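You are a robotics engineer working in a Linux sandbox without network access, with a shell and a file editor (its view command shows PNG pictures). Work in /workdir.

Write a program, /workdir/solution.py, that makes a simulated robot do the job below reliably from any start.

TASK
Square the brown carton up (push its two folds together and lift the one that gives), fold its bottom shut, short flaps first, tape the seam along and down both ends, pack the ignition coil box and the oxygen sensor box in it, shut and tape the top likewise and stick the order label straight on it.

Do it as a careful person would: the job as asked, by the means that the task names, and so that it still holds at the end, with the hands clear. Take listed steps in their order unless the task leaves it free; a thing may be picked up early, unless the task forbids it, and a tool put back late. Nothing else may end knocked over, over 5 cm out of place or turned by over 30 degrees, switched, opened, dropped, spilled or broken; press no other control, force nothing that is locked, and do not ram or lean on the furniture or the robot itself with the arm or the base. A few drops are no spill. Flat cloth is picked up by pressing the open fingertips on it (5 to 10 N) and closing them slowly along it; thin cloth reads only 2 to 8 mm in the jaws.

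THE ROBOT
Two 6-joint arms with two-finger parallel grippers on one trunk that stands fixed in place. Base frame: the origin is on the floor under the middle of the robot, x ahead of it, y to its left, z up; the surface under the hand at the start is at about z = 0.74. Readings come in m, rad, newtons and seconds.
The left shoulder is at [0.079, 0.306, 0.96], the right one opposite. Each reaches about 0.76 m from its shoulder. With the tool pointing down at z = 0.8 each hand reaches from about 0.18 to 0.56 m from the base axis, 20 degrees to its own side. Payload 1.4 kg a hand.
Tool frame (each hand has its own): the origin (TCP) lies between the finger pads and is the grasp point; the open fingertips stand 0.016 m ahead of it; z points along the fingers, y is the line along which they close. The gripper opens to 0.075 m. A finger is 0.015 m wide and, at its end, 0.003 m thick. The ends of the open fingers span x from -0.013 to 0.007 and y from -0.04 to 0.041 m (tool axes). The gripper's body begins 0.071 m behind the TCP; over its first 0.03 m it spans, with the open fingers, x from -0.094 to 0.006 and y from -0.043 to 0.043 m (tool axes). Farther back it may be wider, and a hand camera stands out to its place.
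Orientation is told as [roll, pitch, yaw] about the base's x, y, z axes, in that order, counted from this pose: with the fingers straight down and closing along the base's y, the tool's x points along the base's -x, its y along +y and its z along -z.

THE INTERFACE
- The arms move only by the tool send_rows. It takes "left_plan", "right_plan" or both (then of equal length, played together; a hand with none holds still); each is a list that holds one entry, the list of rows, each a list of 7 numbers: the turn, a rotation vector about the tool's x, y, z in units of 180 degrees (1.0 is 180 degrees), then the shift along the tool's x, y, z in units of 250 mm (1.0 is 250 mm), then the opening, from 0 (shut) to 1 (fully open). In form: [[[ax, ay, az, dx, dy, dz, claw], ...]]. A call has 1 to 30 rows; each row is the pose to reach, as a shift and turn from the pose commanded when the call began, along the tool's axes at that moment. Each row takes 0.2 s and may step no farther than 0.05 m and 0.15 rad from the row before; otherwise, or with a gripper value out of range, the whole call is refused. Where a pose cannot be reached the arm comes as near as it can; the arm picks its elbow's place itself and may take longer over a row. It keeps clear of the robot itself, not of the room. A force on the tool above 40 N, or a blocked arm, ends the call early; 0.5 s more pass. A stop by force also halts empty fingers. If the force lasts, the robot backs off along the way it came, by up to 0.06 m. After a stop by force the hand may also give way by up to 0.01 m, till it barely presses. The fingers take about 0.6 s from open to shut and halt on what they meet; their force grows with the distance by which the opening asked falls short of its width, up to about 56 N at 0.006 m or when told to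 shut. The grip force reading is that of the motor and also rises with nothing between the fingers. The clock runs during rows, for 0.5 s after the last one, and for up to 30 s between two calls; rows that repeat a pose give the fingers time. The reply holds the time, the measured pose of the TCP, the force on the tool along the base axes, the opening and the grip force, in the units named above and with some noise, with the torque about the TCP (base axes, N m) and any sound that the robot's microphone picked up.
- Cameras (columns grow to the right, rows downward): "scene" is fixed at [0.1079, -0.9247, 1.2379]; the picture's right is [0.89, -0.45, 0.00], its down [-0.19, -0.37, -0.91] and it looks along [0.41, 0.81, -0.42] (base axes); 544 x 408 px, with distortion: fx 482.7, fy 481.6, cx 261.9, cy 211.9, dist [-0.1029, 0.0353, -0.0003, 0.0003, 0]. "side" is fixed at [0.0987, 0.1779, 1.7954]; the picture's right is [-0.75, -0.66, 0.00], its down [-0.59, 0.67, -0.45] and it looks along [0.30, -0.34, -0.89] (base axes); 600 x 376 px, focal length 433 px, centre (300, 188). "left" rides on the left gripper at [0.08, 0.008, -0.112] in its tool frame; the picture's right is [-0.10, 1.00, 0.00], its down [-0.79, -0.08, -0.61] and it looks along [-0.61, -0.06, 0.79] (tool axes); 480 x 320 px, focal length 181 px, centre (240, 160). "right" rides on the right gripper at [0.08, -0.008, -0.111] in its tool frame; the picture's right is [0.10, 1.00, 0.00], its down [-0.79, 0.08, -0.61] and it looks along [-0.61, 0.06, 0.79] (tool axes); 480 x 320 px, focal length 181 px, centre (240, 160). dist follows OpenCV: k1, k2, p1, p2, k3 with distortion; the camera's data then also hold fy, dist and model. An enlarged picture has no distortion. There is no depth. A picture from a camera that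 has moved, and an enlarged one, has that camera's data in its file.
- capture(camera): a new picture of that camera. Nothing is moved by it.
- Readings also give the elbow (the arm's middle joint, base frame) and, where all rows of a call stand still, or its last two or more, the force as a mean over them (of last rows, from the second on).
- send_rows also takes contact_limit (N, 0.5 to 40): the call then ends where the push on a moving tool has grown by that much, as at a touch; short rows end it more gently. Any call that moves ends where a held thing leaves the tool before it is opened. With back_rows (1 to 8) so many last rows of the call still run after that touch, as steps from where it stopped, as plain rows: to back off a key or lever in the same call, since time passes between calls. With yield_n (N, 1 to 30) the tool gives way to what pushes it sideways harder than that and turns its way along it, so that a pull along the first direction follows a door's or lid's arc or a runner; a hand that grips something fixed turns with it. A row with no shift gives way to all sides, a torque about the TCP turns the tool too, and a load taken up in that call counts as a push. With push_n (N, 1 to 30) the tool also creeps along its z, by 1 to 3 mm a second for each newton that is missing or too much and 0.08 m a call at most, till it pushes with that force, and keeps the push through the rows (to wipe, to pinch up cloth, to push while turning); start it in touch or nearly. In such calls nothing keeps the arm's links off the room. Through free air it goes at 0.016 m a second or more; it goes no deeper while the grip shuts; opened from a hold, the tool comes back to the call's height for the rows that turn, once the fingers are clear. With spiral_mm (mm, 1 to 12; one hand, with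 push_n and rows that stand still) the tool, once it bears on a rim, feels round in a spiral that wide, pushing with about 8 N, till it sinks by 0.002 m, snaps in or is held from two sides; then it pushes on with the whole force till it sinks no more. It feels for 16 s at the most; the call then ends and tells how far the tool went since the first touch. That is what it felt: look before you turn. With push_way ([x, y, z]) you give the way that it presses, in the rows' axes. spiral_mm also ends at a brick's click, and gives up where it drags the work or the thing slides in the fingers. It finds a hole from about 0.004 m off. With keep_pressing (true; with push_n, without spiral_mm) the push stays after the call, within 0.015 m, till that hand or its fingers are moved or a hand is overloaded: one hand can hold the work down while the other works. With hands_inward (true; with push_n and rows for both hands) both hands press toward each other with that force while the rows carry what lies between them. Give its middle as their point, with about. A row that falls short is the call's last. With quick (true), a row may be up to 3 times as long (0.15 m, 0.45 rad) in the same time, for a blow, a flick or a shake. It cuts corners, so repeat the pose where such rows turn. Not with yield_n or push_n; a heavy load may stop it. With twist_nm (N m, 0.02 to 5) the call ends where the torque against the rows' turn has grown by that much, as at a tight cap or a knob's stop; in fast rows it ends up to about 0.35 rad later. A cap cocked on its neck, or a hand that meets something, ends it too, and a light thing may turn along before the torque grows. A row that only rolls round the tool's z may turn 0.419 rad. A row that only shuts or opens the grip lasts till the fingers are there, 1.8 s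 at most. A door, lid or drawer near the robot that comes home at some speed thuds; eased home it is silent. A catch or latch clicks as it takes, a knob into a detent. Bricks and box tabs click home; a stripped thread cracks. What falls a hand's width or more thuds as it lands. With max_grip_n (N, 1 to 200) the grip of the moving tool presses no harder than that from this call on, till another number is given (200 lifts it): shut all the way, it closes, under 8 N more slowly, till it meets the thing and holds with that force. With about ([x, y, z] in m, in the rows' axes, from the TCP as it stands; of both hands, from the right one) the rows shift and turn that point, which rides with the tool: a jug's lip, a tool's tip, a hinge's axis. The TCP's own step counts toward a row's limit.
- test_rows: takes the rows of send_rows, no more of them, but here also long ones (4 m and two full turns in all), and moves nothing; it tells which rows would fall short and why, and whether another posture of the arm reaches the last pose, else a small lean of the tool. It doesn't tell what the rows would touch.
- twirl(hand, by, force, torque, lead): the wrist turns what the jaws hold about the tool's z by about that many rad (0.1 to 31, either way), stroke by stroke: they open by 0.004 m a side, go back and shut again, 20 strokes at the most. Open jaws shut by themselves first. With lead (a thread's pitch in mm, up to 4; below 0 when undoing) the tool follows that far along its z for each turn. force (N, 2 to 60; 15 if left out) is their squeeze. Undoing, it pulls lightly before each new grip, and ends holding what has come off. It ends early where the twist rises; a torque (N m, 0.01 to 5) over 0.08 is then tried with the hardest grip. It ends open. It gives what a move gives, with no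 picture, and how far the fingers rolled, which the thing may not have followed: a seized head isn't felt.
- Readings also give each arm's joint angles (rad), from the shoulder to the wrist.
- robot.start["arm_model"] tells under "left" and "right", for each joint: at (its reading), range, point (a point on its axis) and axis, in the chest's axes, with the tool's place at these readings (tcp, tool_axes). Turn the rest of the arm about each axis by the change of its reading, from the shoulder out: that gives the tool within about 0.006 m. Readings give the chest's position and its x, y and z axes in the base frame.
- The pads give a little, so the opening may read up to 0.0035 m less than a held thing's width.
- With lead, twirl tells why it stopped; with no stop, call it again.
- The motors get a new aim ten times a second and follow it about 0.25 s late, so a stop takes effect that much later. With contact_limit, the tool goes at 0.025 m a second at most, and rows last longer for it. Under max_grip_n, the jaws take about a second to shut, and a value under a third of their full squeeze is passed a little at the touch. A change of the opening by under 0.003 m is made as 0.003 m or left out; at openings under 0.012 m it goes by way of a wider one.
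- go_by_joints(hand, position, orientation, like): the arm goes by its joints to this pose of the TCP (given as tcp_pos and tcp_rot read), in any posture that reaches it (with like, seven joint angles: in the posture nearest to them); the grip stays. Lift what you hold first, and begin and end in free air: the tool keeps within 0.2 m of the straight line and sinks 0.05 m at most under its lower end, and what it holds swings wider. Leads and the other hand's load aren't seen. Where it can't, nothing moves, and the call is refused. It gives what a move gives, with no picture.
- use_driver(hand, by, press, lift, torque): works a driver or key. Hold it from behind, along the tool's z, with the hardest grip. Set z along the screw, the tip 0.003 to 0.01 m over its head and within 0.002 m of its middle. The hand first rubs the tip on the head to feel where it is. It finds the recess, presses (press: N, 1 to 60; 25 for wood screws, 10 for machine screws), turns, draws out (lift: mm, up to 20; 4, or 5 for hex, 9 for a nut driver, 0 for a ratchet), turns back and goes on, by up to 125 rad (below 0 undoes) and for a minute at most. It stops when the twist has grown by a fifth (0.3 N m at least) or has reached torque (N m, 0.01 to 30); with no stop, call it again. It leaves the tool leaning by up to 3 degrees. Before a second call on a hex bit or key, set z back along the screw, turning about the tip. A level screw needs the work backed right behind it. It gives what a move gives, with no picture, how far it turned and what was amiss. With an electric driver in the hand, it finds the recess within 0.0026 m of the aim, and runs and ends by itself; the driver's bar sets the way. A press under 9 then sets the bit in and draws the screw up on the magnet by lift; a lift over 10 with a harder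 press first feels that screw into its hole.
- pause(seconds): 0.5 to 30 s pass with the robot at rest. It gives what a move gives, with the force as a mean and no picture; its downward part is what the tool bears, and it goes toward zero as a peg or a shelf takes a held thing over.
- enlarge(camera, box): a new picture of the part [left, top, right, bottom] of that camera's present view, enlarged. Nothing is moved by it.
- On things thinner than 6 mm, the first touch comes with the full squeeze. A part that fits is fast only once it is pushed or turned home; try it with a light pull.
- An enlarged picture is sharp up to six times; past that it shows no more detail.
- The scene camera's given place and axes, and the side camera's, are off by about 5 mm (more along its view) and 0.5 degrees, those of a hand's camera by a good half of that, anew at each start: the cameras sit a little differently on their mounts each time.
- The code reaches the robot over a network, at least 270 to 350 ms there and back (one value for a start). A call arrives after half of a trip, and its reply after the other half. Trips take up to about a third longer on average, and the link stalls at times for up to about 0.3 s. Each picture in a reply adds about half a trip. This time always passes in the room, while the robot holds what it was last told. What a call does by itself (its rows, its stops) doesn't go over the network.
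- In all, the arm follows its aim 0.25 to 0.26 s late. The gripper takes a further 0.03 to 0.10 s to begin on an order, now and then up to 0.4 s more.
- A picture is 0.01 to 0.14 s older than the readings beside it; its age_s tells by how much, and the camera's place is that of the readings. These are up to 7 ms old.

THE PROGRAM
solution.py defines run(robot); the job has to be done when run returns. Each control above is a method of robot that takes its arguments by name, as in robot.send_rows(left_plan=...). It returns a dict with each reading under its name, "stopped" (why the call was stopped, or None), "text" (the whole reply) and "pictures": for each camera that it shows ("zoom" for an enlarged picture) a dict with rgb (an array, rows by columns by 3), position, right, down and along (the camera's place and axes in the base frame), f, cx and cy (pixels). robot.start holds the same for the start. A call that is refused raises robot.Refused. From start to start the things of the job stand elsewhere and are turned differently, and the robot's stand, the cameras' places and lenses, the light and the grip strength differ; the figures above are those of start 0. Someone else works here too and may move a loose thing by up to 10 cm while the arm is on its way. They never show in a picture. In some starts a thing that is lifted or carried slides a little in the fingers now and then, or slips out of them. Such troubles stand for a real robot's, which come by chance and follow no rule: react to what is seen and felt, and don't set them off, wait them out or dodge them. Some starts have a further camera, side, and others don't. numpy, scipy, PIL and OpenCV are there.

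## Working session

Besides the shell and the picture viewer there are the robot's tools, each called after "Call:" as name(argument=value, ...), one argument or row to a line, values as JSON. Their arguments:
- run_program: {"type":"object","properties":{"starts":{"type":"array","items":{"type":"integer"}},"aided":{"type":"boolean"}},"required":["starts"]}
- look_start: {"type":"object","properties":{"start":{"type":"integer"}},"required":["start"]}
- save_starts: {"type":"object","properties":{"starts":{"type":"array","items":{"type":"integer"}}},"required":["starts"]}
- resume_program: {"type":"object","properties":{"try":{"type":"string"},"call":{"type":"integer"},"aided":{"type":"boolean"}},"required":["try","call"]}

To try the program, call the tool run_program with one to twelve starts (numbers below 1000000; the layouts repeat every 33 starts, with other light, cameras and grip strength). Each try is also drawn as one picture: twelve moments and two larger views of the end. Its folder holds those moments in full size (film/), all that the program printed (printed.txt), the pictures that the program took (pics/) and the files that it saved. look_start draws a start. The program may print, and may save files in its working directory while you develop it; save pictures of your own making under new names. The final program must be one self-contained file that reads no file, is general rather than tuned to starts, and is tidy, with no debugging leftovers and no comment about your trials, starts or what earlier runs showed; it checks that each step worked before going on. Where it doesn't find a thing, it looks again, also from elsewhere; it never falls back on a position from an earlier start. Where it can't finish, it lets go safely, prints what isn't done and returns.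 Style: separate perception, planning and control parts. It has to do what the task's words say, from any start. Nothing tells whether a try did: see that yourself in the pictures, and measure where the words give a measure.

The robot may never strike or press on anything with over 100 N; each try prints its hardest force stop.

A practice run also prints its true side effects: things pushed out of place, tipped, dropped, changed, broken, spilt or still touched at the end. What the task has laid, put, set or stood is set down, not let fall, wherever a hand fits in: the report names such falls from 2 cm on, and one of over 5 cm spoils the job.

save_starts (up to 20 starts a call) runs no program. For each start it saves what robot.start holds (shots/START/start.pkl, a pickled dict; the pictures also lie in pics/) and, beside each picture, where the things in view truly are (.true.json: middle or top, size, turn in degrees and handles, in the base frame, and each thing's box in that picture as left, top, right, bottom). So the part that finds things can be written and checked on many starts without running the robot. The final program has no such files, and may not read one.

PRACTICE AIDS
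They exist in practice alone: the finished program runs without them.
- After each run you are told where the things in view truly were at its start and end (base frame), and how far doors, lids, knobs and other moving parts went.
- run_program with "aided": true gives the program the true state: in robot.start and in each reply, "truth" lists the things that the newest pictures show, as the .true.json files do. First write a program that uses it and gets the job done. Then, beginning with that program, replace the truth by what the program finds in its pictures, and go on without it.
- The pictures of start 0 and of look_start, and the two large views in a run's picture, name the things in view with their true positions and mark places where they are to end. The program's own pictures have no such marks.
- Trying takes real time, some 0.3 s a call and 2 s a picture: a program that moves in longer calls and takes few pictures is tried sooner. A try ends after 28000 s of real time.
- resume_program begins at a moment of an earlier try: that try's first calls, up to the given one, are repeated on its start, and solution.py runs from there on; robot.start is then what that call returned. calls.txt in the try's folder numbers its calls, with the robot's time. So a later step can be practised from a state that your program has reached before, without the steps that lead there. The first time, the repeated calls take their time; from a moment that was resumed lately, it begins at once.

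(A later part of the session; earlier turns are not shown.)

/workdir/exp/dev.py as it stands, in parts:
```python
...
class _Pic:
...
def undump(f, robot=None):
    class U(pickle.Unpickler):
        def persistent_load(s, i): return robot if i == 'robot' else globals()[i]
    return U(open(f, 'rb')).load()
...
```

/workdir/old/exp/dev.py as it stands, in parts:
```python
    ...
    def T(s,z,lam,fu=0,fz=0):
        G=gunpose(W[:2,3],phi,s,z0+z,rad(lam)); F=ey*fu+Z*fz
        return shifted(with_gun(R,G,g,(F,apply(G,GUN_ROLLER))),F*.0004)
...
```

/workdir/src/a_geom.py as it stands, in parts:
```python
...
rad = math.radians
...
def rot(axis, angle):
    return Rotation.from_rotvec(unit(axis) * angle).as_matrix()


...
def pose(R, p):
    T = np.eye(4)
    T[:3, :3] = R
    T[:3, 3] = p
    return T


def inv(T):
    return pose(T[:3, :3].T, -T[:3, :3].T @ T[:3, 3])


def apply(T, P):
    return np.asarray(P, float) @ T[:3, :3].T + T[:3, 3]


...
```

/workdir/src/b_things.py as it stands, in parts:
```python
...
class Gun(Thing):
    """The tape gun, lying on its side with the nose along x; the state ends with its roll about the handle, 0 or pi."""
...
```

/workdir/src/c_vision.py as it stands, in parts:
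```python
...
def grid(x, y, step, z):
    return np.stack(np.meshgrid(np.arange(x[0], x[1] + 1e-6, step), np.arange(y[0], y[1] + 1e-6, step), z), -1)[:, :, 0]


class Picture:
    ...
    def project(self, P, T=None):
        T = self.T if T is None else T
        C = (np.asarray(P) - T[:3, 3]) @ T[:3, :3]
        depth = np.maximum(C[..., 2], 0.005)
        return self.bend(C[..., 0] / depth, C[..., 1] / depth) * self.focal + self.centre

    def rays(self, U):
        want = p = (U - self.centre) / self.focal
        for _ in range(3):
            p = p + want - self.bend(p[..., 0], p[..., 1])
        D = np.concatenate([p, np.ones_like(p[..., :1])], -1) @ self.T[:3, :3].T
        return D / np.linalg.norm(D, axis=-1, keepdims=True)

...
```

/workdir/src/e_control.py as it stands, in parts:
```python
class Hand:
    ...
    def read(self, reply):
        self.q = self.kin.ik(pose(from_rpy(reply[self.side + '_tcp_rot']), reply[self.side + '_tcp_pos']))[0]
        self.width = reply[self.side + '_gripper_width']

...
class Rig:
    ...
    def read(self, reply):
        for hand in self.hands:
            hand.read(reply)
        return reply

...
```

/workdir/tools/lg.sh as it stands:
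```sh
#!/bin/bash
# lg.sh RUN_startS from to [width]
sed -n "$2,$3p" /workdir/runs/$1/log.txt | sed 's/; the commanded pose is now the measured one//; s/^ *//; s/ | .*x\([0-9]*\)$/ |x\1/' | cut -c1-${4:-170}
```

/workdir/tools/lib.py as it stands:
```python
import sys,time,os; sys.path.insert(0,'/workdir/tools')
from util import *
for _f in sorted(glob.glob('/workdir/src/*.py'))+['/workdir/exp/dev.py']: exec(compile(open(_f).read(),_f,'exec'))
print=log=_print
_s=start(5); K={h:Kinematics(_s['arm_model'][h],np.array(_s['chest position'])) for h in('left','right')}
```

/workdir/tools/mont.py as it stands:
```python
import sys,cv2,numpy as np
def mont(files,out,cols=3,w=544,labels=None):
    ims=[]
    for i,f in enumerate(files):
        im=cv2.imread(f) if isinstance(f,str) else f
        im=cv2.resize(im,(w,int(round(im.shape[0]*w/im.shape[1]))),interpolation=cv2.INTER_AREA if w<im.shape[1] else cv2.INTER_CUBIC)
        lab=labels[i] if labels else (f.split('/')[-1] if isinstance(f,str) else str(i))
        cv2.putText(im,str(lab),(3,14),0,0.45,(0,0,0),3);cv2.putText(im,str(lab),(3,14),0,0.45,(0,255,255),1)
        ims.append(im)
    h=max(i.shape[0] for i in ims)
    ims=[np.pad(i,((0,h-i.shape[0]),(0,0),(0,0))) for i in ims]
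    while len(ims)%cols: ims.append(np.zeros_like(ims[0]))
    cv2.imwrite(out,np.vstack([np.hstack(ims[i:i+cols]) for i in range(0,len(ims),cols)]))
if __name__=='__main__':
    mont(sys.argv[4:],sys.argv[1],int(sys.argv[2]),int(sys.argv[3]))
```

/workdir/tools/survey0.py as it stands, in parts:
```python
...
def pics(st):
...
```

```bash
cd /workdir && tools/lg.sh 068_start2 5 20 200; grep -n -A22 "TEST FLIP" runs/068_start32/log.txt | cut -c1-120; grep -n -A22 "TEST FLIP" runs/068_start13/log.txt | cut -c1-120;  grep -n -A24 "TEST FLIP" runs/068_start14/log.txt | cut -c1-120
```

```text
. 14 c10 look_round:1658 |r [372 -443 1034] e[-1 1 -1] F[-1 2 -1] w75.0 lw=2
m1 ok carton [474 -297] [-38.3 2.5 0.0 0.0 0.0 0.0] E[-8 3 1] lw=2 |x14
m2 ok coil [448 3] [-40.5] E[-7 3] -0 t0 |x1
m3 ok sensor [493 157] [51.2] E[-8 1] 0 t0 |x1
m4 ok label [677 61] [-23.0] E[-9 2] 0 t0 |x2
m5 ok gun [590 -692] [24.0 0.0] |x2
m6 ok leaflet [726 -289] [-2.7] |x2
m7 ok carton [473 -299] [-38.4 2.5 0.0 0.0 0.0 0.0] E[-9 2 1] lw=2 ; coil [448 1] [-40.5] E[-7 1] -0 t0 ; sensor [494 156] [51.2] E[-7 -0] 0 t0 ; label [677 59] [-23.0] E[-9 0] 0 t0 ; gun [590 -692] [
STEP 1 lay the gun ready t=14 call=14 real=50
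. 30 c15 watch:1614 |l [351 91 1095] e[2 -1 -3] F[2 -1 2] w75.0 lw=2
. 34 c16 draw_near:1780 |r [616 -673 837] e[-3 -2 1] F[-4 2 0] w0.0
m8 NO gun [590 -692] [24.1 0.0] E[-9 8] 0 t0 |x6
m9 NO gun [661 -679] [150.0 0.0] E[62 21] 126 t0 |x4
m10 NO gun [673 -704] [-165.0 180.0] E[74 -4] 171 t0 |x4
PRINT Trying to lay the gun ready: the tape gun is not to be seen [('park_gun', 1801), ('carry', 1762), ('draw_near', 1780), ('line_up', 1633)]
. 36 c18 let_go:1673 |r [616 -674 838] e[-0 -1 2] F[-3 3 -0] w0.0
104:TEST FLIP
105-    . 366 c138 seize:1722 |r [370 -688 846] e[4 -5 2] F[0 1 0] w75.1 C[373 -165 866] -38 t90 lw=89 fb=40 rb=87 bb=46
106-  m25 ok gun [470 -612] [25.3 -0.0] E[-2 3] -1 t0 | ri39/39 si26/26 x2
107-    . 370 c141 seize:1725 |r [364 -686 757] e[1 -2 3] F[-0 -0 0] w75.1 C[373 -165 866] -38 t90 lw=89 fb=40 rb=87 bb=
108-    . 372 c142 seize:1726 |r [363 -685 756] e[-0 -1 2] F[-0 -0 2] w21.8 C[373 -165 866] -38 t90 lw=89 fb=40 rb=87 bb
109-    . 374 c143 extra:2305 |r [363 -685 756] e[-0 -1 2] F[-1 1 2] w22.0 C[373 -165 866] -38 t90 lw=89 fb=40 rb=87 bb=
110-    . 376 c144 extra:2307 |r [357 -683 837] e[-6 1 -16] F[1 -0 -4] w22.0 C[373 -165 866] -38 t90 lw=89 fb=40 rb=87 b
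111-   GUN [462 -618 811] 26.0 17 [389 -672 838]
112-    . 381 c145 extra:2307 |r [375 -475 1053] e[-4 -2 -1] F[-1 1 -6] w22.0 C[373 -165 866] -38 t90 lw=89 fb=40 rb=87 
113-   GUN [405 -453 937] 21.0 73 [387 -475 1028]
114-    . 386 c146 extra:2307 |r [374 -476 1055] e[-3 -0 1] F[2 -1 -3] w22.0 C[373 -165 866] -38 t90 lw=89 fb=40 rb=87 b
115-   GUN [381 -499 934] -24.0 96 [380 -480 1027]
116-    . 389 c147 extra:2307 |r [524 -559 1058] e[-8 2 1] F[-5 2 -8] w22.0 C[373 -165 866] -38 t90 lw=89 fb=40 rb=87 bb
117-   GUN [557 -598 948] -28.0 113 [534 -566 1034]
118-    . 391 c148 extra:2307 |r [520 -558 1009] e[-10 3 -3] F[1 0 -1] w22.0 C[373 -165 866] -38 t90 lw=89 fb=40 rb=87 b
119-   GUN [539 -587 892] -26.0 104 [527 -562 983]
120-    . 393 c149 extra:2307 |r [477 -529 1014] e[13 -5 19] F[2 -2 4] w22.0 C[373 -165 866] -38 t90 lw=89 fb=40 rb=87 b
121-   GUN [477 -544 892] 3.0 93 [479 -530 986]
122-    . 395 c150 extra:2307 |r [421 -479 988] e[31 3 42] F[-1 0 9] w28.3 C[373 -165 866] -38 t90 lw=89 fb=40 rb=87 bb=
123-   GUN [434 -459 870] 63.0 90 [428 -472 964]
124-    . 397 c151 extra:2307 |r [370 -442 922] e[31 13 51] F[0 -3 21] w42.7 C[373 -165 866] -38 t90 lw=89 fb=40 rb=87 b
125-   GUN [416 -386 828] 57.0 93 [388 -427 909]
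126-   TEXT send_rows ['stopped in row 5 (right hand): the force on the tool passed its limit at 46 N (the readings are 
115:TEST FLIP
116-    . 384 c152 seize:1722 |r [361 -685 848] e[-4 -2 5] F[-1 2 -1] w74.5 C[372 -164 866] -39 t90 lw=89 fb=41 rb=88 bb
117-  m27 ok gun [472 -614] [24.5 0.0] E[-3 5] 1 t0 | ri35/35 si58/60 sc54/56 x0
118-    . 388 c156 seize:1725 |r [363 -685 752] e[-3 -1 -1] F[-1 -1 1] w74.5 C[372 -164 866] -39 t90 lw=89 fb=41 rb=88 b
119-    . 390 c157 seize:1726 |r [361 -683 748] e[-4 1 -5] F[-1 0 1] w21.8 C[372 -164 866] -39 t90 lw=89 fb=41 rb=88 bb=
120-    . 392 c158 extra:2305 |r [361 -683 748] e[-4 1 -5] F[-1 1 1] w21.8 C[372 -164 866] -39 t90 lw=89 fb=41 rb=88 bb=
121-    . 394 c159 extra:2307 |r [358 -683 837] e[-7 0 -16] F[2 -4 -3] w21.8 C[372 -164 866] -39 t90 lw=89 fb=41 rb=88 b
122-   GUN [470 -620 813] 24.0 18 [396 -672 842]
123-   TEXT send_rows ['stopped in row 15 (right hand): the held thing left the tool; the commanded pose is now the meas
124-    . 399 c161 extra:2307 |r [378 -533 1004] e[-0 -1 -0] F[-0 -0 0] w0.0 C[372 -164 866] -39 t90 lw=89 fb=41 rb=88 b
125-PRINT test stopped in row 15 (right hand): the held thing left the tool; the commanded pose is now the measured one
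126-    . 400 c162 let_go:1673 |r [377 -533 1002] e[-1 -1 -2] F[-2 2 -1] w0.0 C[372 -164 866] -39 t90 lw=89 fb=41 rb=88 
127-    . 402 c163 let_go:1674 |r [377 -533 1002] e[-1 -0 -2] F[-2 1 -1] w19.9 C[372 -164 866] -39 t90 lw=89 fb=41 rb=88
128-    . 405 c164 let_go:1675 |r [368 -533 1074] e[1 -1 -3] F[0 1 -1] w19.9 C[372 -164 866] -39 t90 lw=89 fb=41 rb=88 b
129-    . 411 c165 watch:1614 |r [333 -288 1023] e[0 -0 -1] F[2 -0 1] w74.5 C[372 -164 866] -39 t90 lw=89 fb=41 rb=88 bb
130-    . 414 c166 look_round:1658 |l [312 177 1085] e[1 3 -5] F[1 0 1] w74.5 C[372 -164 866] -39 t90 lw=89 fb=41 rb=88 
131-    . 417 c167 look_round:1658 |r [322 -425 1049] e[2 1 -1] F[-0 2 -1] w74.5 C[372 -164 866] -39 t90 lw=89 fb=41 rb=
132-    . 422 c172 look_round:1658 |l [358 -12 1055] e[-1 -1 -2] F[-2 2 -2] w74.5 C[372 -164 866] -39 t90 lw=89 fb=41 rb
133-    . 424 c173 look_round:1658 |r [334 -419 1071] e[-2 -0 -0] F[-1 1 -0] w74.5 C[372 -164 866] -39 t90 lw=89 fb=41 r
134-  m28 ok carton [416 -106] [51.5 88.4 41.2 89.3 46.2 84.9] E[-5 -1 -1] 1 t90 lw=89 fb=41 rb=88 bb=45 lb=87 | sc141/1
135-  m29 ok coil [577 314] [-59.5] E[-8 -1] 0 t0 | sc0/0 ri0/4 le20/26 si19/19 sc25/34 ri0/12 le5/5 si19/19 x1 > sc0/0 
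136-  m30 ok sensor [310 151] [-96.6] E[-6 -2] 0 t0 | sc31/31 ri0/0 le14/14 si15/15 sc3/3 ri13/13 le0/0 si23/23 x1
137-  m31 ok label [419 236] [6.6] E[-6 -1] -0 t0 | sc4/4 ri0/0 le26/26 si33/33 sc15/15 ri3/14 le0/0 si33/33 x0 > sc5/5 
106:TEST FLIP
107-    . 370 c145 seize:1722 |r [384 -682 846] e[-2 -3 3] F[-0 -0 -0] w74.9 C[375 -165 866] -38 t90 lw=89 fb=40 rb=87 b
108-  m26 ok gun [492 -611] [25.1 0.0] E[-0 4] 0 t0 | ri37/37 si59/61 sc37/46 x3
109-    . 374 c149 seize:1725 |r [384 -683 753] e[-2 -1 -1] F[-1 1 1] w74.9 C[375 -165 866] -38 t90 lw=89 fb=40 rb=87 bb
110-    . 376 c150 seize:1726 |r [383 -681 748] e[-3 1 -5] F[-0 -0 4] w22.0 C[375 -165 866] -38 t90 lw=89 fb=40 rb=87 bb
111-    . 379 c151 extra:2305 |r [383 -681 748] e[-3 1 -5] F[-0 -2 2] w22.0 C[375 -165 866] -38 t90 lw=89 fb=40 rb=87 bb
112-    . 381 c152 extra:2307 |r [379 -680 835] e[-6 1 -19] F[-0 0 -3] w22.0 C[375 -165 866] -38 t90 lw=89 fb=40 rb=87 b
113-   GUN [484 -614 815] 26.0 18 [412 -668 844]
114-    . 386 c153 extra:2307 |r [379 -476 1051] e[-1 -2 -3] F[1 -0 -5] w22.0 C[375 -165 866] -38 t90 lw=89 fb=40 rb=87 
115-   GUN [395 -468 935] -18.0 86 [390 -473 1029]
116-    . 391 c154 extra:2307 |r [376 -474 1051] e[-1 2 -3] F[2 -3 -1] w22.0 C[375 -165 866] -38 t90 lw=89 fb=40 rb=87 b
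117-   GUN [387 -504 936] -26.0 108 [371 -476 1025]
118-    . 394 c155 extra:2307 |r [533 -559 1054] e[1 2 -3] F[4 -2 -2] w22.0 C[375 -165 866] -38 t90 lw=89 fb=40 rb=87 bb
119-   GUN [548 -592 938] -26.0 111 [526 -562 1026]
120-    . 396 c156 extra:2307 |r [528 -557 1009] e[-2 4 -2] F[1 -1 -0] w22.0 C[375 -165 866] -38 t90 lw=89 fb=40 rb=87 b
121-   GUN [531 -581 891] -23.0 104 [518 -557 983]
122-    . 398 c157 extra:2307 |r [468 -523 998] e[3 1 3] F[-4 2 -3] w22.0 C[375 -165 866] -38 t90 lw=89 fb=40 rb=87 bb=4
123-   GUN [492 -557 886] -26.0 114 [466 -525 972]
124-    . 400 c158 extra:2307 |r [394 -482 947] e[5 0 1] F[1 -1 -2] w22.0 C[375 -165 866] -38 t90 lw=89 fb=40 rb=87 bb=4
125-   GUN [460 -538 858] -28.0 137 [408 -491 923]
126-    . 402 c159 extra:2307 |r [345 -456 872] e[5 -1 2] F[2 -1 -2] w22.0 C[375 -165 866] -38 t90 lw=89 fb=40 rb=87 bb=
127-   GUN [437 -525 818] -28.0 158 [369 -469 854]
128-    . 405 c160 extra:2307 |r [323 -446 768] e[7 -4 15] F[-2 -0 9] w22.0 C[375 -165 866] -38 t90 lw=89 fb=40 rb=87 bb
129-   GUN [427 -521 767] -29.0 175 [353 -461 761]
130-    . 407 c161 release:1738 |r [323 -447 769] e[6 -4 16] F[0 -0 -0] w74.5 C[375 -165 866] -38 t90 lw=89 fb=40 rb=87 
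```

```bash
cd /workdir && for s in 14 1 31 21; do grep -n " gun \[" runs/068_start$s/log.txt | awk -F: '$1>100' | sed -n '1,14p' | cut -c1-150 | grep -v "^.*m.* ok gun.*t0 " | head -7; echo; done; ls runs/068_start14/pics | tail -3
```

```text
133:  m27 NO gun [492 -611] [25.1 0.0] | sc8/77 si0/50 x2
134:  m28 NO gun [414 -531] [-60.0 0.0] | sc44/86 si7/23 x2
135:  m29 NO gun [437 -498] [-30.0 180.0] | sc50/88 si7/26 x3
145:  m34 NO gun [492 -611] [25.1 0.0] E[62 -101] 55 t174 | sc7/73 ri0/60 le2/17 si0/60 sc8/73 ri0/46 le3/26 si0/52 x0
146:  m35 NO gun [424 -520] [-60.0 0.0] E[-6 -10] -30 t174 | sc38/86 ri23/65 le10/20 si22/60 sc39/86 ri7/28 le16/26 si17/56 x3
147:  m36 ok gun [442 -472] [-34.0 180.0] E[12 38] -4 t174 | sc52/87 ri34/63 le15/19 si32/57 sc46/87 ri9/31 le22/26 si28/53 x14 > le18/20 le23/27 x1
151:  m38 NO gun [442 -472] [-34.0 180.0] E[11 31] -3 t176 | ri42/79 sc56/83 x10

129:  m30 NO gun [553 -582] [-20.2 0.0] E[149 -65] 2 t0 | si10/70 sc0/41 x0
167:  m39 NO gun [395 -614] [24.8 0.0] E[-122 -30] -108 t176 | sc19/42 ri23/70 le4/17 si20/61 sc17/32 ri19/39 le8/27 si19/62 x4
168:  m40 NO gun [499 -565] [120.0 0.0] E[-18 19] -13 t176 | sc29/62 ri28/59 le10/16 si28/63 sc27/50 ri21/53 le15/23 si28/63 x2
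169:  m41 NO gun [480 -607] [135.0 180.0] E[-37 -23] 2 t176 | sc29/54 ri33/60 le9/14 si36/64 sc28/39 ri29/54 le13/22 si33/64 x2
173:  m43 NO gun [395 -614] [24.8 0.0] E[-118 -24] -107 t176 | sc4/23 ri0/24 le5/28 si4/55 sc0/18 ri0/5 le3/15 si6/55 x1
174:  m44 NO gun [499 -575] [120.0 0.0] E[-14 15] -12 t176 | sc24/46 ri22/53 le12/21 si27/63 sc7/12 ri10/19 le3/14 si27/63 x19
175:  m45 ok gun [474 -608] [134.0 180.0] E[-39 -18] 2 t176 | sc27/39 ri29/54 le13/22 si34/64 sc10/11 ri11/18 le3/13 si35/64 x20 > sc27/39 ri30/54 le1

142:  m33 NO gun [597 -549] [-20.9 0.0] E[214 -34] 7 t0 | sc8/62 si0/49 x0
180:  m42 NO gun [391 -612] [25.4 0.0] | sc0/73 ri0/60 le0/16 si0/35 sc0/73 ri0/19 le0/25 si0/26 x0
181:  m43 NO gun [599 -635] [90.0 0.0] | sc20/48 ri22/45 le3/11 si31/57 sc20/48 ri16/53 le6/12 si31/55 x11
182:  m44 NO gun [567 -646] [105.0 180.0] | sc19/50 ri18/43 le2/9 si26/57 sc20/50 ri13/53 le5/12 si27/57 x9
186:  m46 NO gun [391 -612] [25.4 0.0] E[-208 18] -72 t90 | sc0/76 ri0/15 le0/26 si0/24 sc0/75 ri0/5 le0/15 si0/0 x0
187:  m47 NO gun [599 -635] [90.0 0.0] E[0 -5] -7 t90 | sc19/49 ri16/53 le6/13 si31/55 sc20/49 ri10/39 le0/10 si15/27 x10
188:  m48 NO gun [567 -646] [105.0 180.0] E[-32 -16] 8 t90 | sc20/50 ri14/52 le6/11 si28/56 sc20/50 ri6/38 le0/9 si13/27 x8

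140:  m32 NO gun [547 -582] [-21.7 -0.0] E[160 -59] 1 t0 | sc6/70 x0
178:  m41 NO gun [390 -613] [24.8 -0.0] E[-82 -11] -4 t0 | sc12/73 ri10/60 le5/15 si0/9 sc12/73 ri0/16 le6/25 si3/13 x2
207:  m49 NO gun [472 -599] [29.2 -0.0] E[-95 67] -61 t90 | sc9/67 ri8/58 le1/16 si3/11 sc9/67 ri5/44 le2/24 si3/20 x1
208:  m50 NO gun [571 -666] [75.0 -0.0] E[4 0] -15 t90 | sc32/62 ri25/51 le7/11 si11/13 sc32/62 ri14/50 le8/17 si7/10 x9 > le6/9 si7/9 si3/4 x0
209:  m51 NO gun [515 -676] [105.0 180.0] E[-52 -10] 15 t90 | sc19/70 ri14/49 le5/9 si5/7 sc19/70 ri9/48 le8/17 si4/10 x1

584_left.png
585_side.json
585_side.png
```

```bash
cd /workdir && cat > /tmp/v1.py <<'EOF'
exec(open('/workdir/tools/lib.py').read())
from mont import mont
ims=[]
for run,m,idx in (('068_start14',38,(0,1)),('068_start14',36,(1,)),('068_start1',45,(1,)),('068_start31',47,(0,1,3)),('068_start21',50,(1,)),('068_start27',40,(0,1)),('068_start2',8,(0,1)),('068_start32',36,(0,1)),('068_start25',60,(0,1))):
    try: things,sp,pics,cal,tr=undump('runs/%s/m%03d.pkl'%(run,m))
    except Exception as e: print(run,e); continue
    c=np.array(tr['red tape gun']['centre'])
    for i in idx:
        p=pics[i]; u=p.project(c); r=int(0.19*p.focal[0]/max(.1,((c-p.T[:3,3])@p.T[:3,2])))
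        M=np.float32([[150/r,0,150-u[0]*150/r],[0,150/r,150-u[1]*150/r]])
        ims.append(cv2.warpAffine(p.rgb[:,:,::-1],M,(300,300),flags=cv2.INTER_CUBIC))
mont(ims,'/tmp/v.png',5,300)
EOF
python3 /tmp/v1.py; grep -A12 "TEST DRAG" runs/068_start1/log.txt | tail -1 >/dev/null; sed -n 120,132p runs/068_start1/log.txt | cut -c1-130;  sed -n 137,144p runs/068_start31/log.txt | cut -c1-130
```

```text
    . 391 c159 put:1743 |r [491 -579 781] e[-2 0 -2] F[-3 1 -4] w21.8 C[381 -168 866] -39 t90 lw=89 fb=41 rb=88 bb=46 lb=87
    . 394 c160 put:1744 |r [492 -580 750] e[-1 -0 -0] F[4 -2 4] w21.8 C[381 -168 866] -39 t90 lw=89 fb=41 rb=88 bb=46 lb=87
    . 396 c161 release:1738 |r [492 -580 750] e[-1 -1 -1] F[-1 -0 1] w74.8 C[381 -168 866] -39 t90 lw=89 fb=41 rb=88 bb=46 lb=87
    . 398 c162 leave:1750 |r [492 -581 827] e[-0 -1 -6] F[-0 0 -1] w74.8 C[381 -168 866] -39 t90 lw=89 fb=41 rb=88 bb=46 lb=87
  m28 ok gun [550 -580] [-19.9 0.0] E[-3 1] 0 t0 | ri65/82 si51/53 sc36/36 x12
    . 401 c166 draw_near:1780 |r [588 -588 837] e[2 -3 1] F[-3 2 -0] w0.0 C[381 -168 866] -39 t90 lw=89 fb=41 rb=88 bb=46 lb=87
  m29 ok gun [553 -582] [-20.2 0.0] E[-0 -1] -0 t0 | ri57/74 si53/55 sc33/33 x22
    . 413 c171 draw_near:1782 |r [436 -525 839] e[-4 5 -7] F[-1 0 -1] w0.0 C[381 -168 866] -39 t90 lw=89 fb=41 rb=88 bb=46 lb=87
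    . 417 c172 watch:1614 |r [326 -291 1050] e[-4 1 -4] F[1 -0 0] w75.1 C[381 -168 866] -39 t90 lw=89 fb=41 rb=88 bb=46 lb=87
  m30 NO gun [553 -582] [-20.2 0.0] E[149 -65] 2 t0 | si10/70 sc0/41 x0
  m31 ok gun [396 -515] [-21.6 0.0] E[-8 2] 0 t0 | si59/63 sc10/10 x0
    . 422 c175 seize:1722 |r [338 -513 842] e[-1 -0 -1] F[0 -0 0] w75.1 C[381 -168 866] -39 t90 lw=89 fb=41 rb=88 bb=46 lb=87
  m32 ok gun [392 -514] [-21.6 0.0] E[-12 3] 0 t0 | ri70/85 si56/60 sc37/37 x4
  m31 ok gun [601 -550] [-20.3 0.0] E[4 -1] -0 t0 | ri59/80 sc35/37 si37/38 x2
    . 432 c184 draw_near:1780 |r [633 -557 828] e[-3 -2 -8] F[-1 1 -0] w0.0 C[369 -161 866] -37 t90 lw=89 fb=41 rb=88 bb=46 lb=87
  m32 ok gun [597 -549] [-20.9 0.0] E[0 0] -1 t0 | ri56/76 sc49/54 si40/40 x11
    . 444 c189 draw_near:1782 |r [436 -529 841] e[-4 1 -5] F[-2 1 0] w0.0 C[369 -161 866] -37 t90 lw=89 fb=41 rb=88 bb=46 lb=87
    . 448 c190 watch:1614 |r [330 -288 1023] e[-2 0 -1] F[1 0 -0] w74.9 C[369 -161 866] -37 t90 lw=89 fb=41 rb=88 bb=46 lb=87
  m33 NO gun [597 -549] [-20.9 0.0] E[214 -34] 7 t0 | sc8/62 si0/49 x0
  m34 ok gun [392 -513] [-28.1 0.0] E[9 2] -0 t0 | sc74/80 si7/7 x1
    . 454 c193 seize:1722 |r [336 -505 843] e[1 -1 -0] F[-0 0 1] w74.9 C[369 -161 866] -37 t90 lw=89 fb=41 rb=88 bb=46 lb=87Traceback (most recent call last):
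  File "/tmp/v1.py", line 9, in <module>
    p=pics[i]; u=p.project(c); r=int(0.19*p.focal[0]/max(.1,((c-p.T[:3,3])@p.T[:3,2])))
      ~~~~^^^
IndexError: list index out of range
```

View /tmp/v.png

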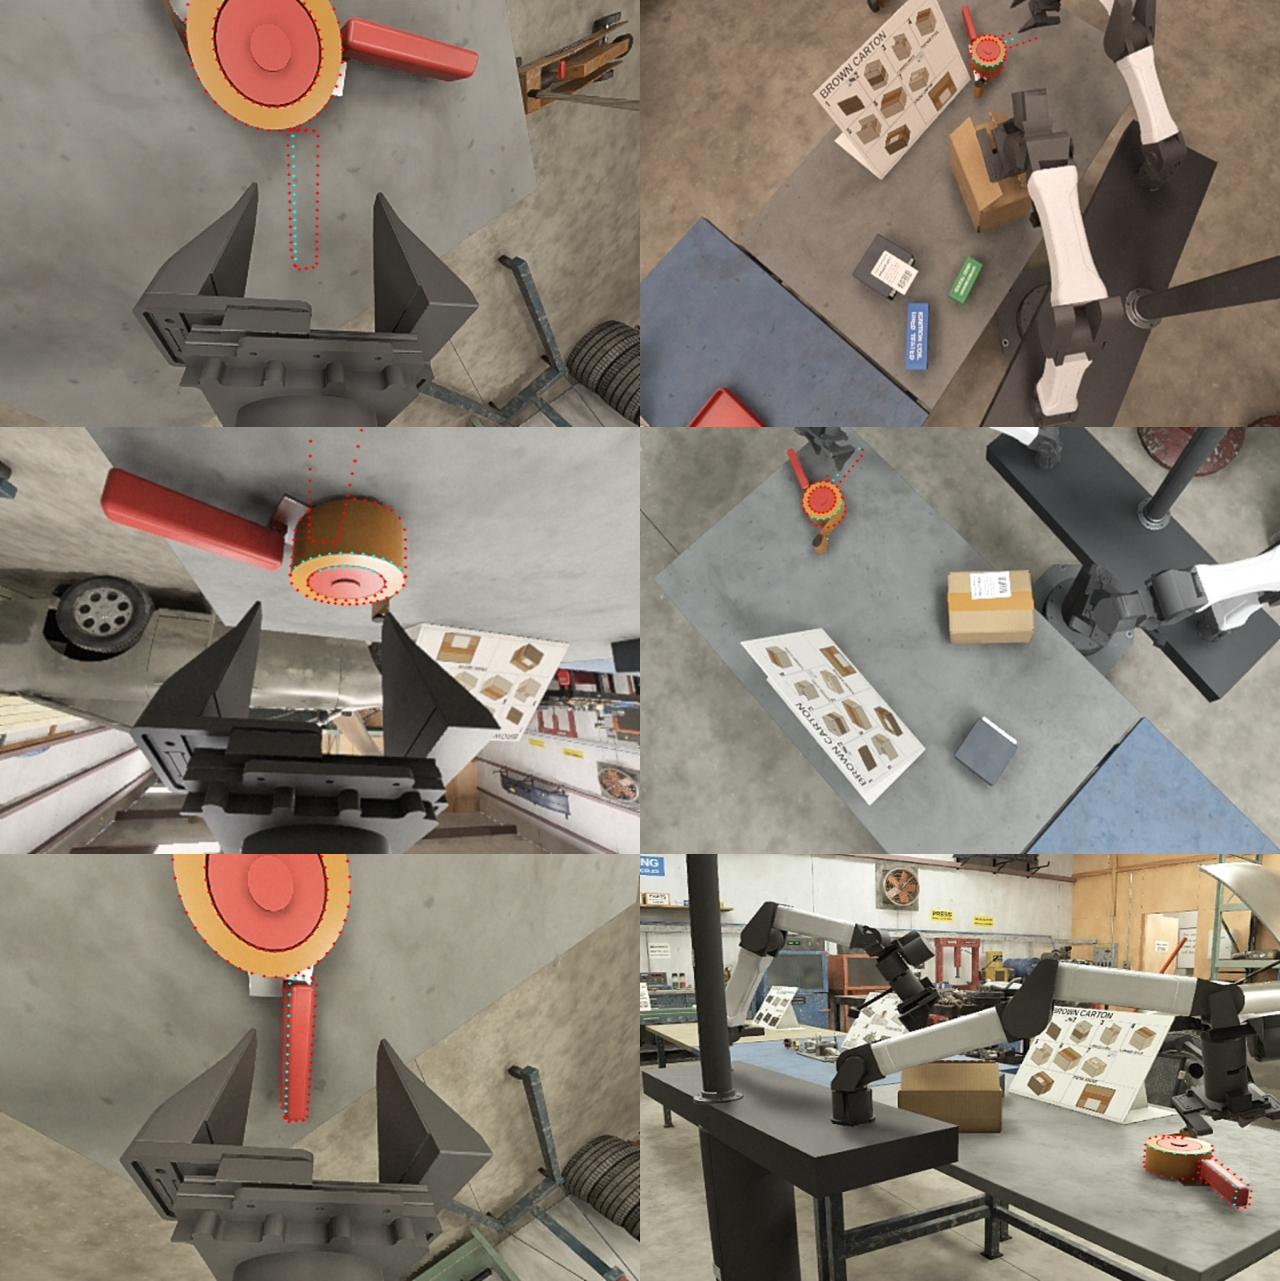

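```bash
cd /workdir && sed -i 's/p=pics\[i\];/p=pics[i%len(pics)];/' /tmp/v1.py && python3 /tmp/v1.py
```

```text
(no output)
```

View /tmp/v.png

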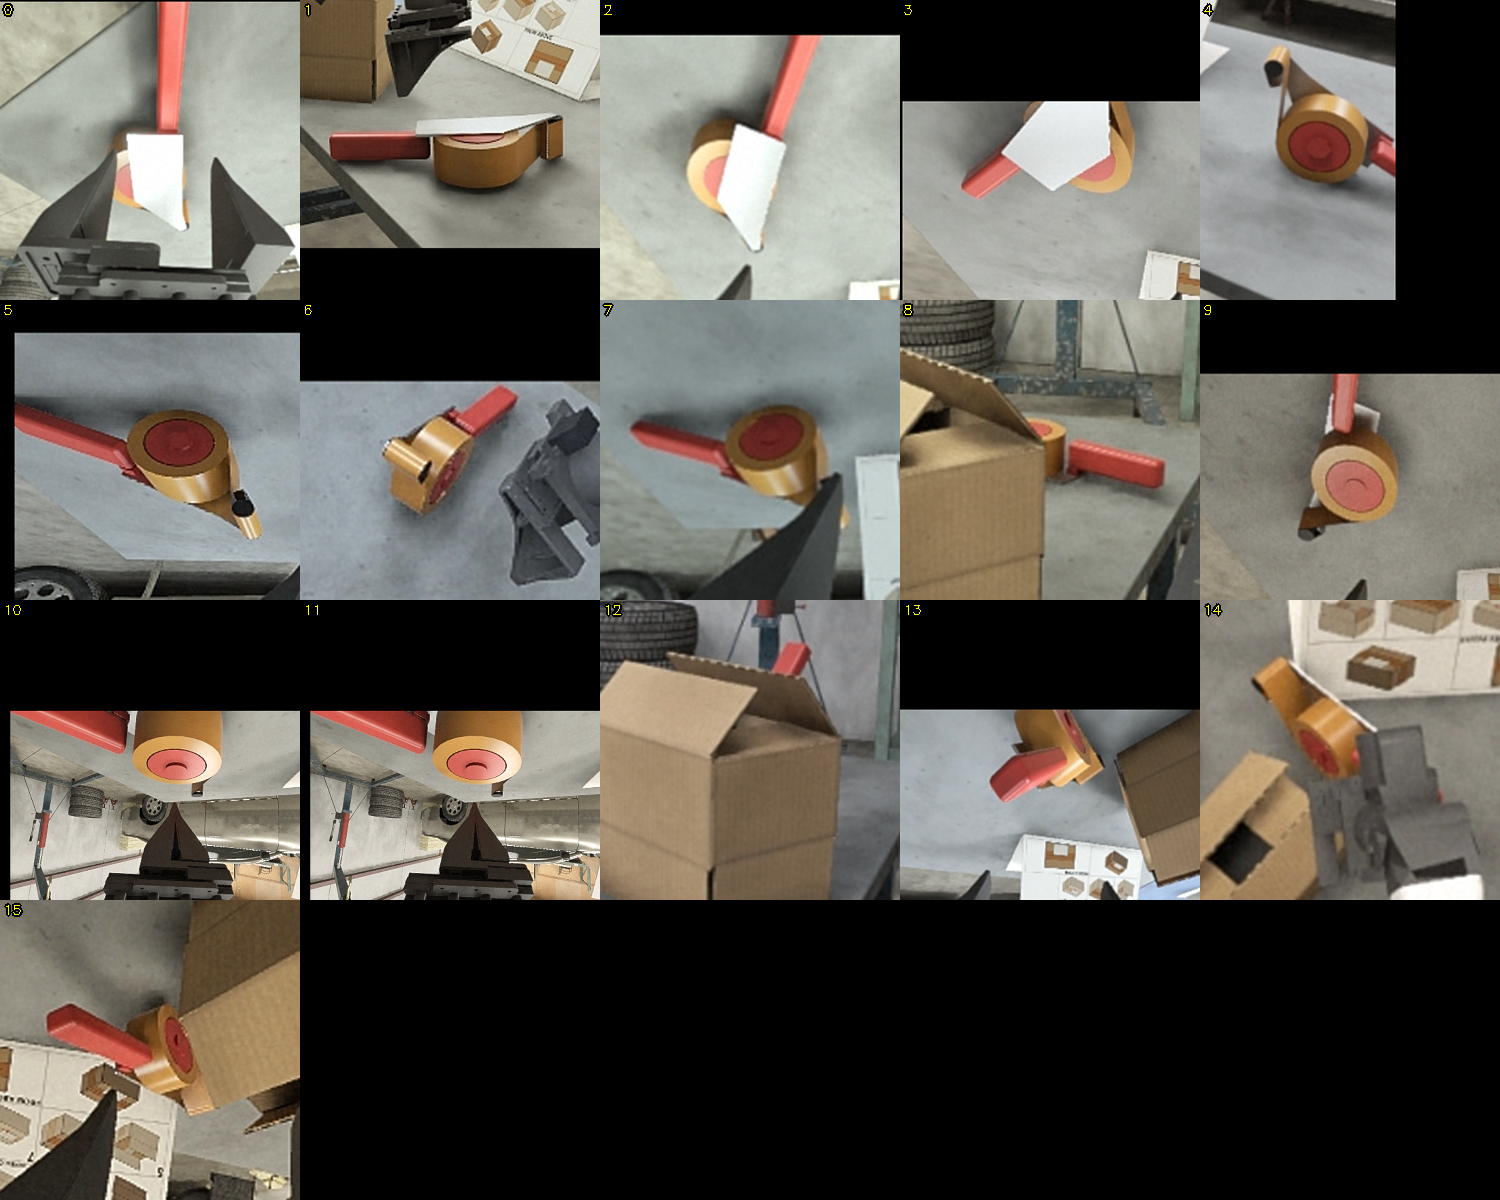

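```bash
cd /workdir && cat > /tmp/v2.py <<'EOF'
exec(open('/workdir/tools/lib.py').read())
from mont import mont
ims=[]
for run,m,idx in (('068_start14',36,(1,3)),('068_start1',41,(1,5))):
    things,sp,pics,cal,tr=undump('runs/%s/m%03d.pkl'%(run,m)); g=tr['red tape gun']; print(g)
    c=np.array(g['centre']); d=np.subtract(g['handles'][0],c)
    R=rot(Z,math.atan2(-d[1],-d[0])+math.atan2(.0192,.093))@rot(Y,-rad(3.6))@rot(X,math.pi); F=pose(R,c-R@(0,0,.029))
    P=grid((-.17,.18),(-.09,.08),.0005,0.0)
    for i in idx:
        p=pics[i]; U=p.project(apply(F,P)).astype(np.float32); im=cv2.remap(p.rgb[:,:,::-1].copy(),U[...,0],U[...,1],cv2.INTER_CUBIC)
        for x in np.arange(-.16,.18,.02):
            for y in np.arange(-.08,.08,.02): cv2.circle(im,(int((x+.17)/.0005),int((y+.09)/.0005)),4 if abs(x)+abs(y)<.001 else 1,(255,0,0),-1)
        for part in Gun().parts:
            r=p.rays(p.project(apply(F,part.corners)))@R; e=apply(inv(F),p.T[:3,3]); Q=e+r*(-e[2]/r[:,2:])
            for q in Q: cv2.circle(im,(int((q[0]+.17)/.0005),int((q[1]+.09)/.0005)),2,(0,160,0),-1)
        ims.append(im)
mont(ims,'/tmp/v.png',2,701)
EOF
python3 /tmp/v2.py; grep "m8 " runs/068_start2/log.txt
```

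```text
{'name': 'red tape gun', 'centre': [0.43, -0.51, 0.768], 'size': [0.307, 0.125, 0.058], 'yaw': -30.0, 'tilt': 174, 'foot_top_z': [0.725, 0.81], 'handles': [[0.358, -0.449, 0.761]], 'when': 428.4}
{'name': 'red tape gun', 'centre': [0.517, -0.584, 0.767], 'size': [0.307, 0.125, 0.058], 'yaw': 133.0, 'tilt': 176, 'foot_top_z': [0.728, 0.807], 'handles': [[0.568, -0.664, 0.761]], 'when': 495.4}
  m8 NO gun [590 -692] [24.1 0.0] E[-9 8] 0 t0 | ri68/83 x6
```

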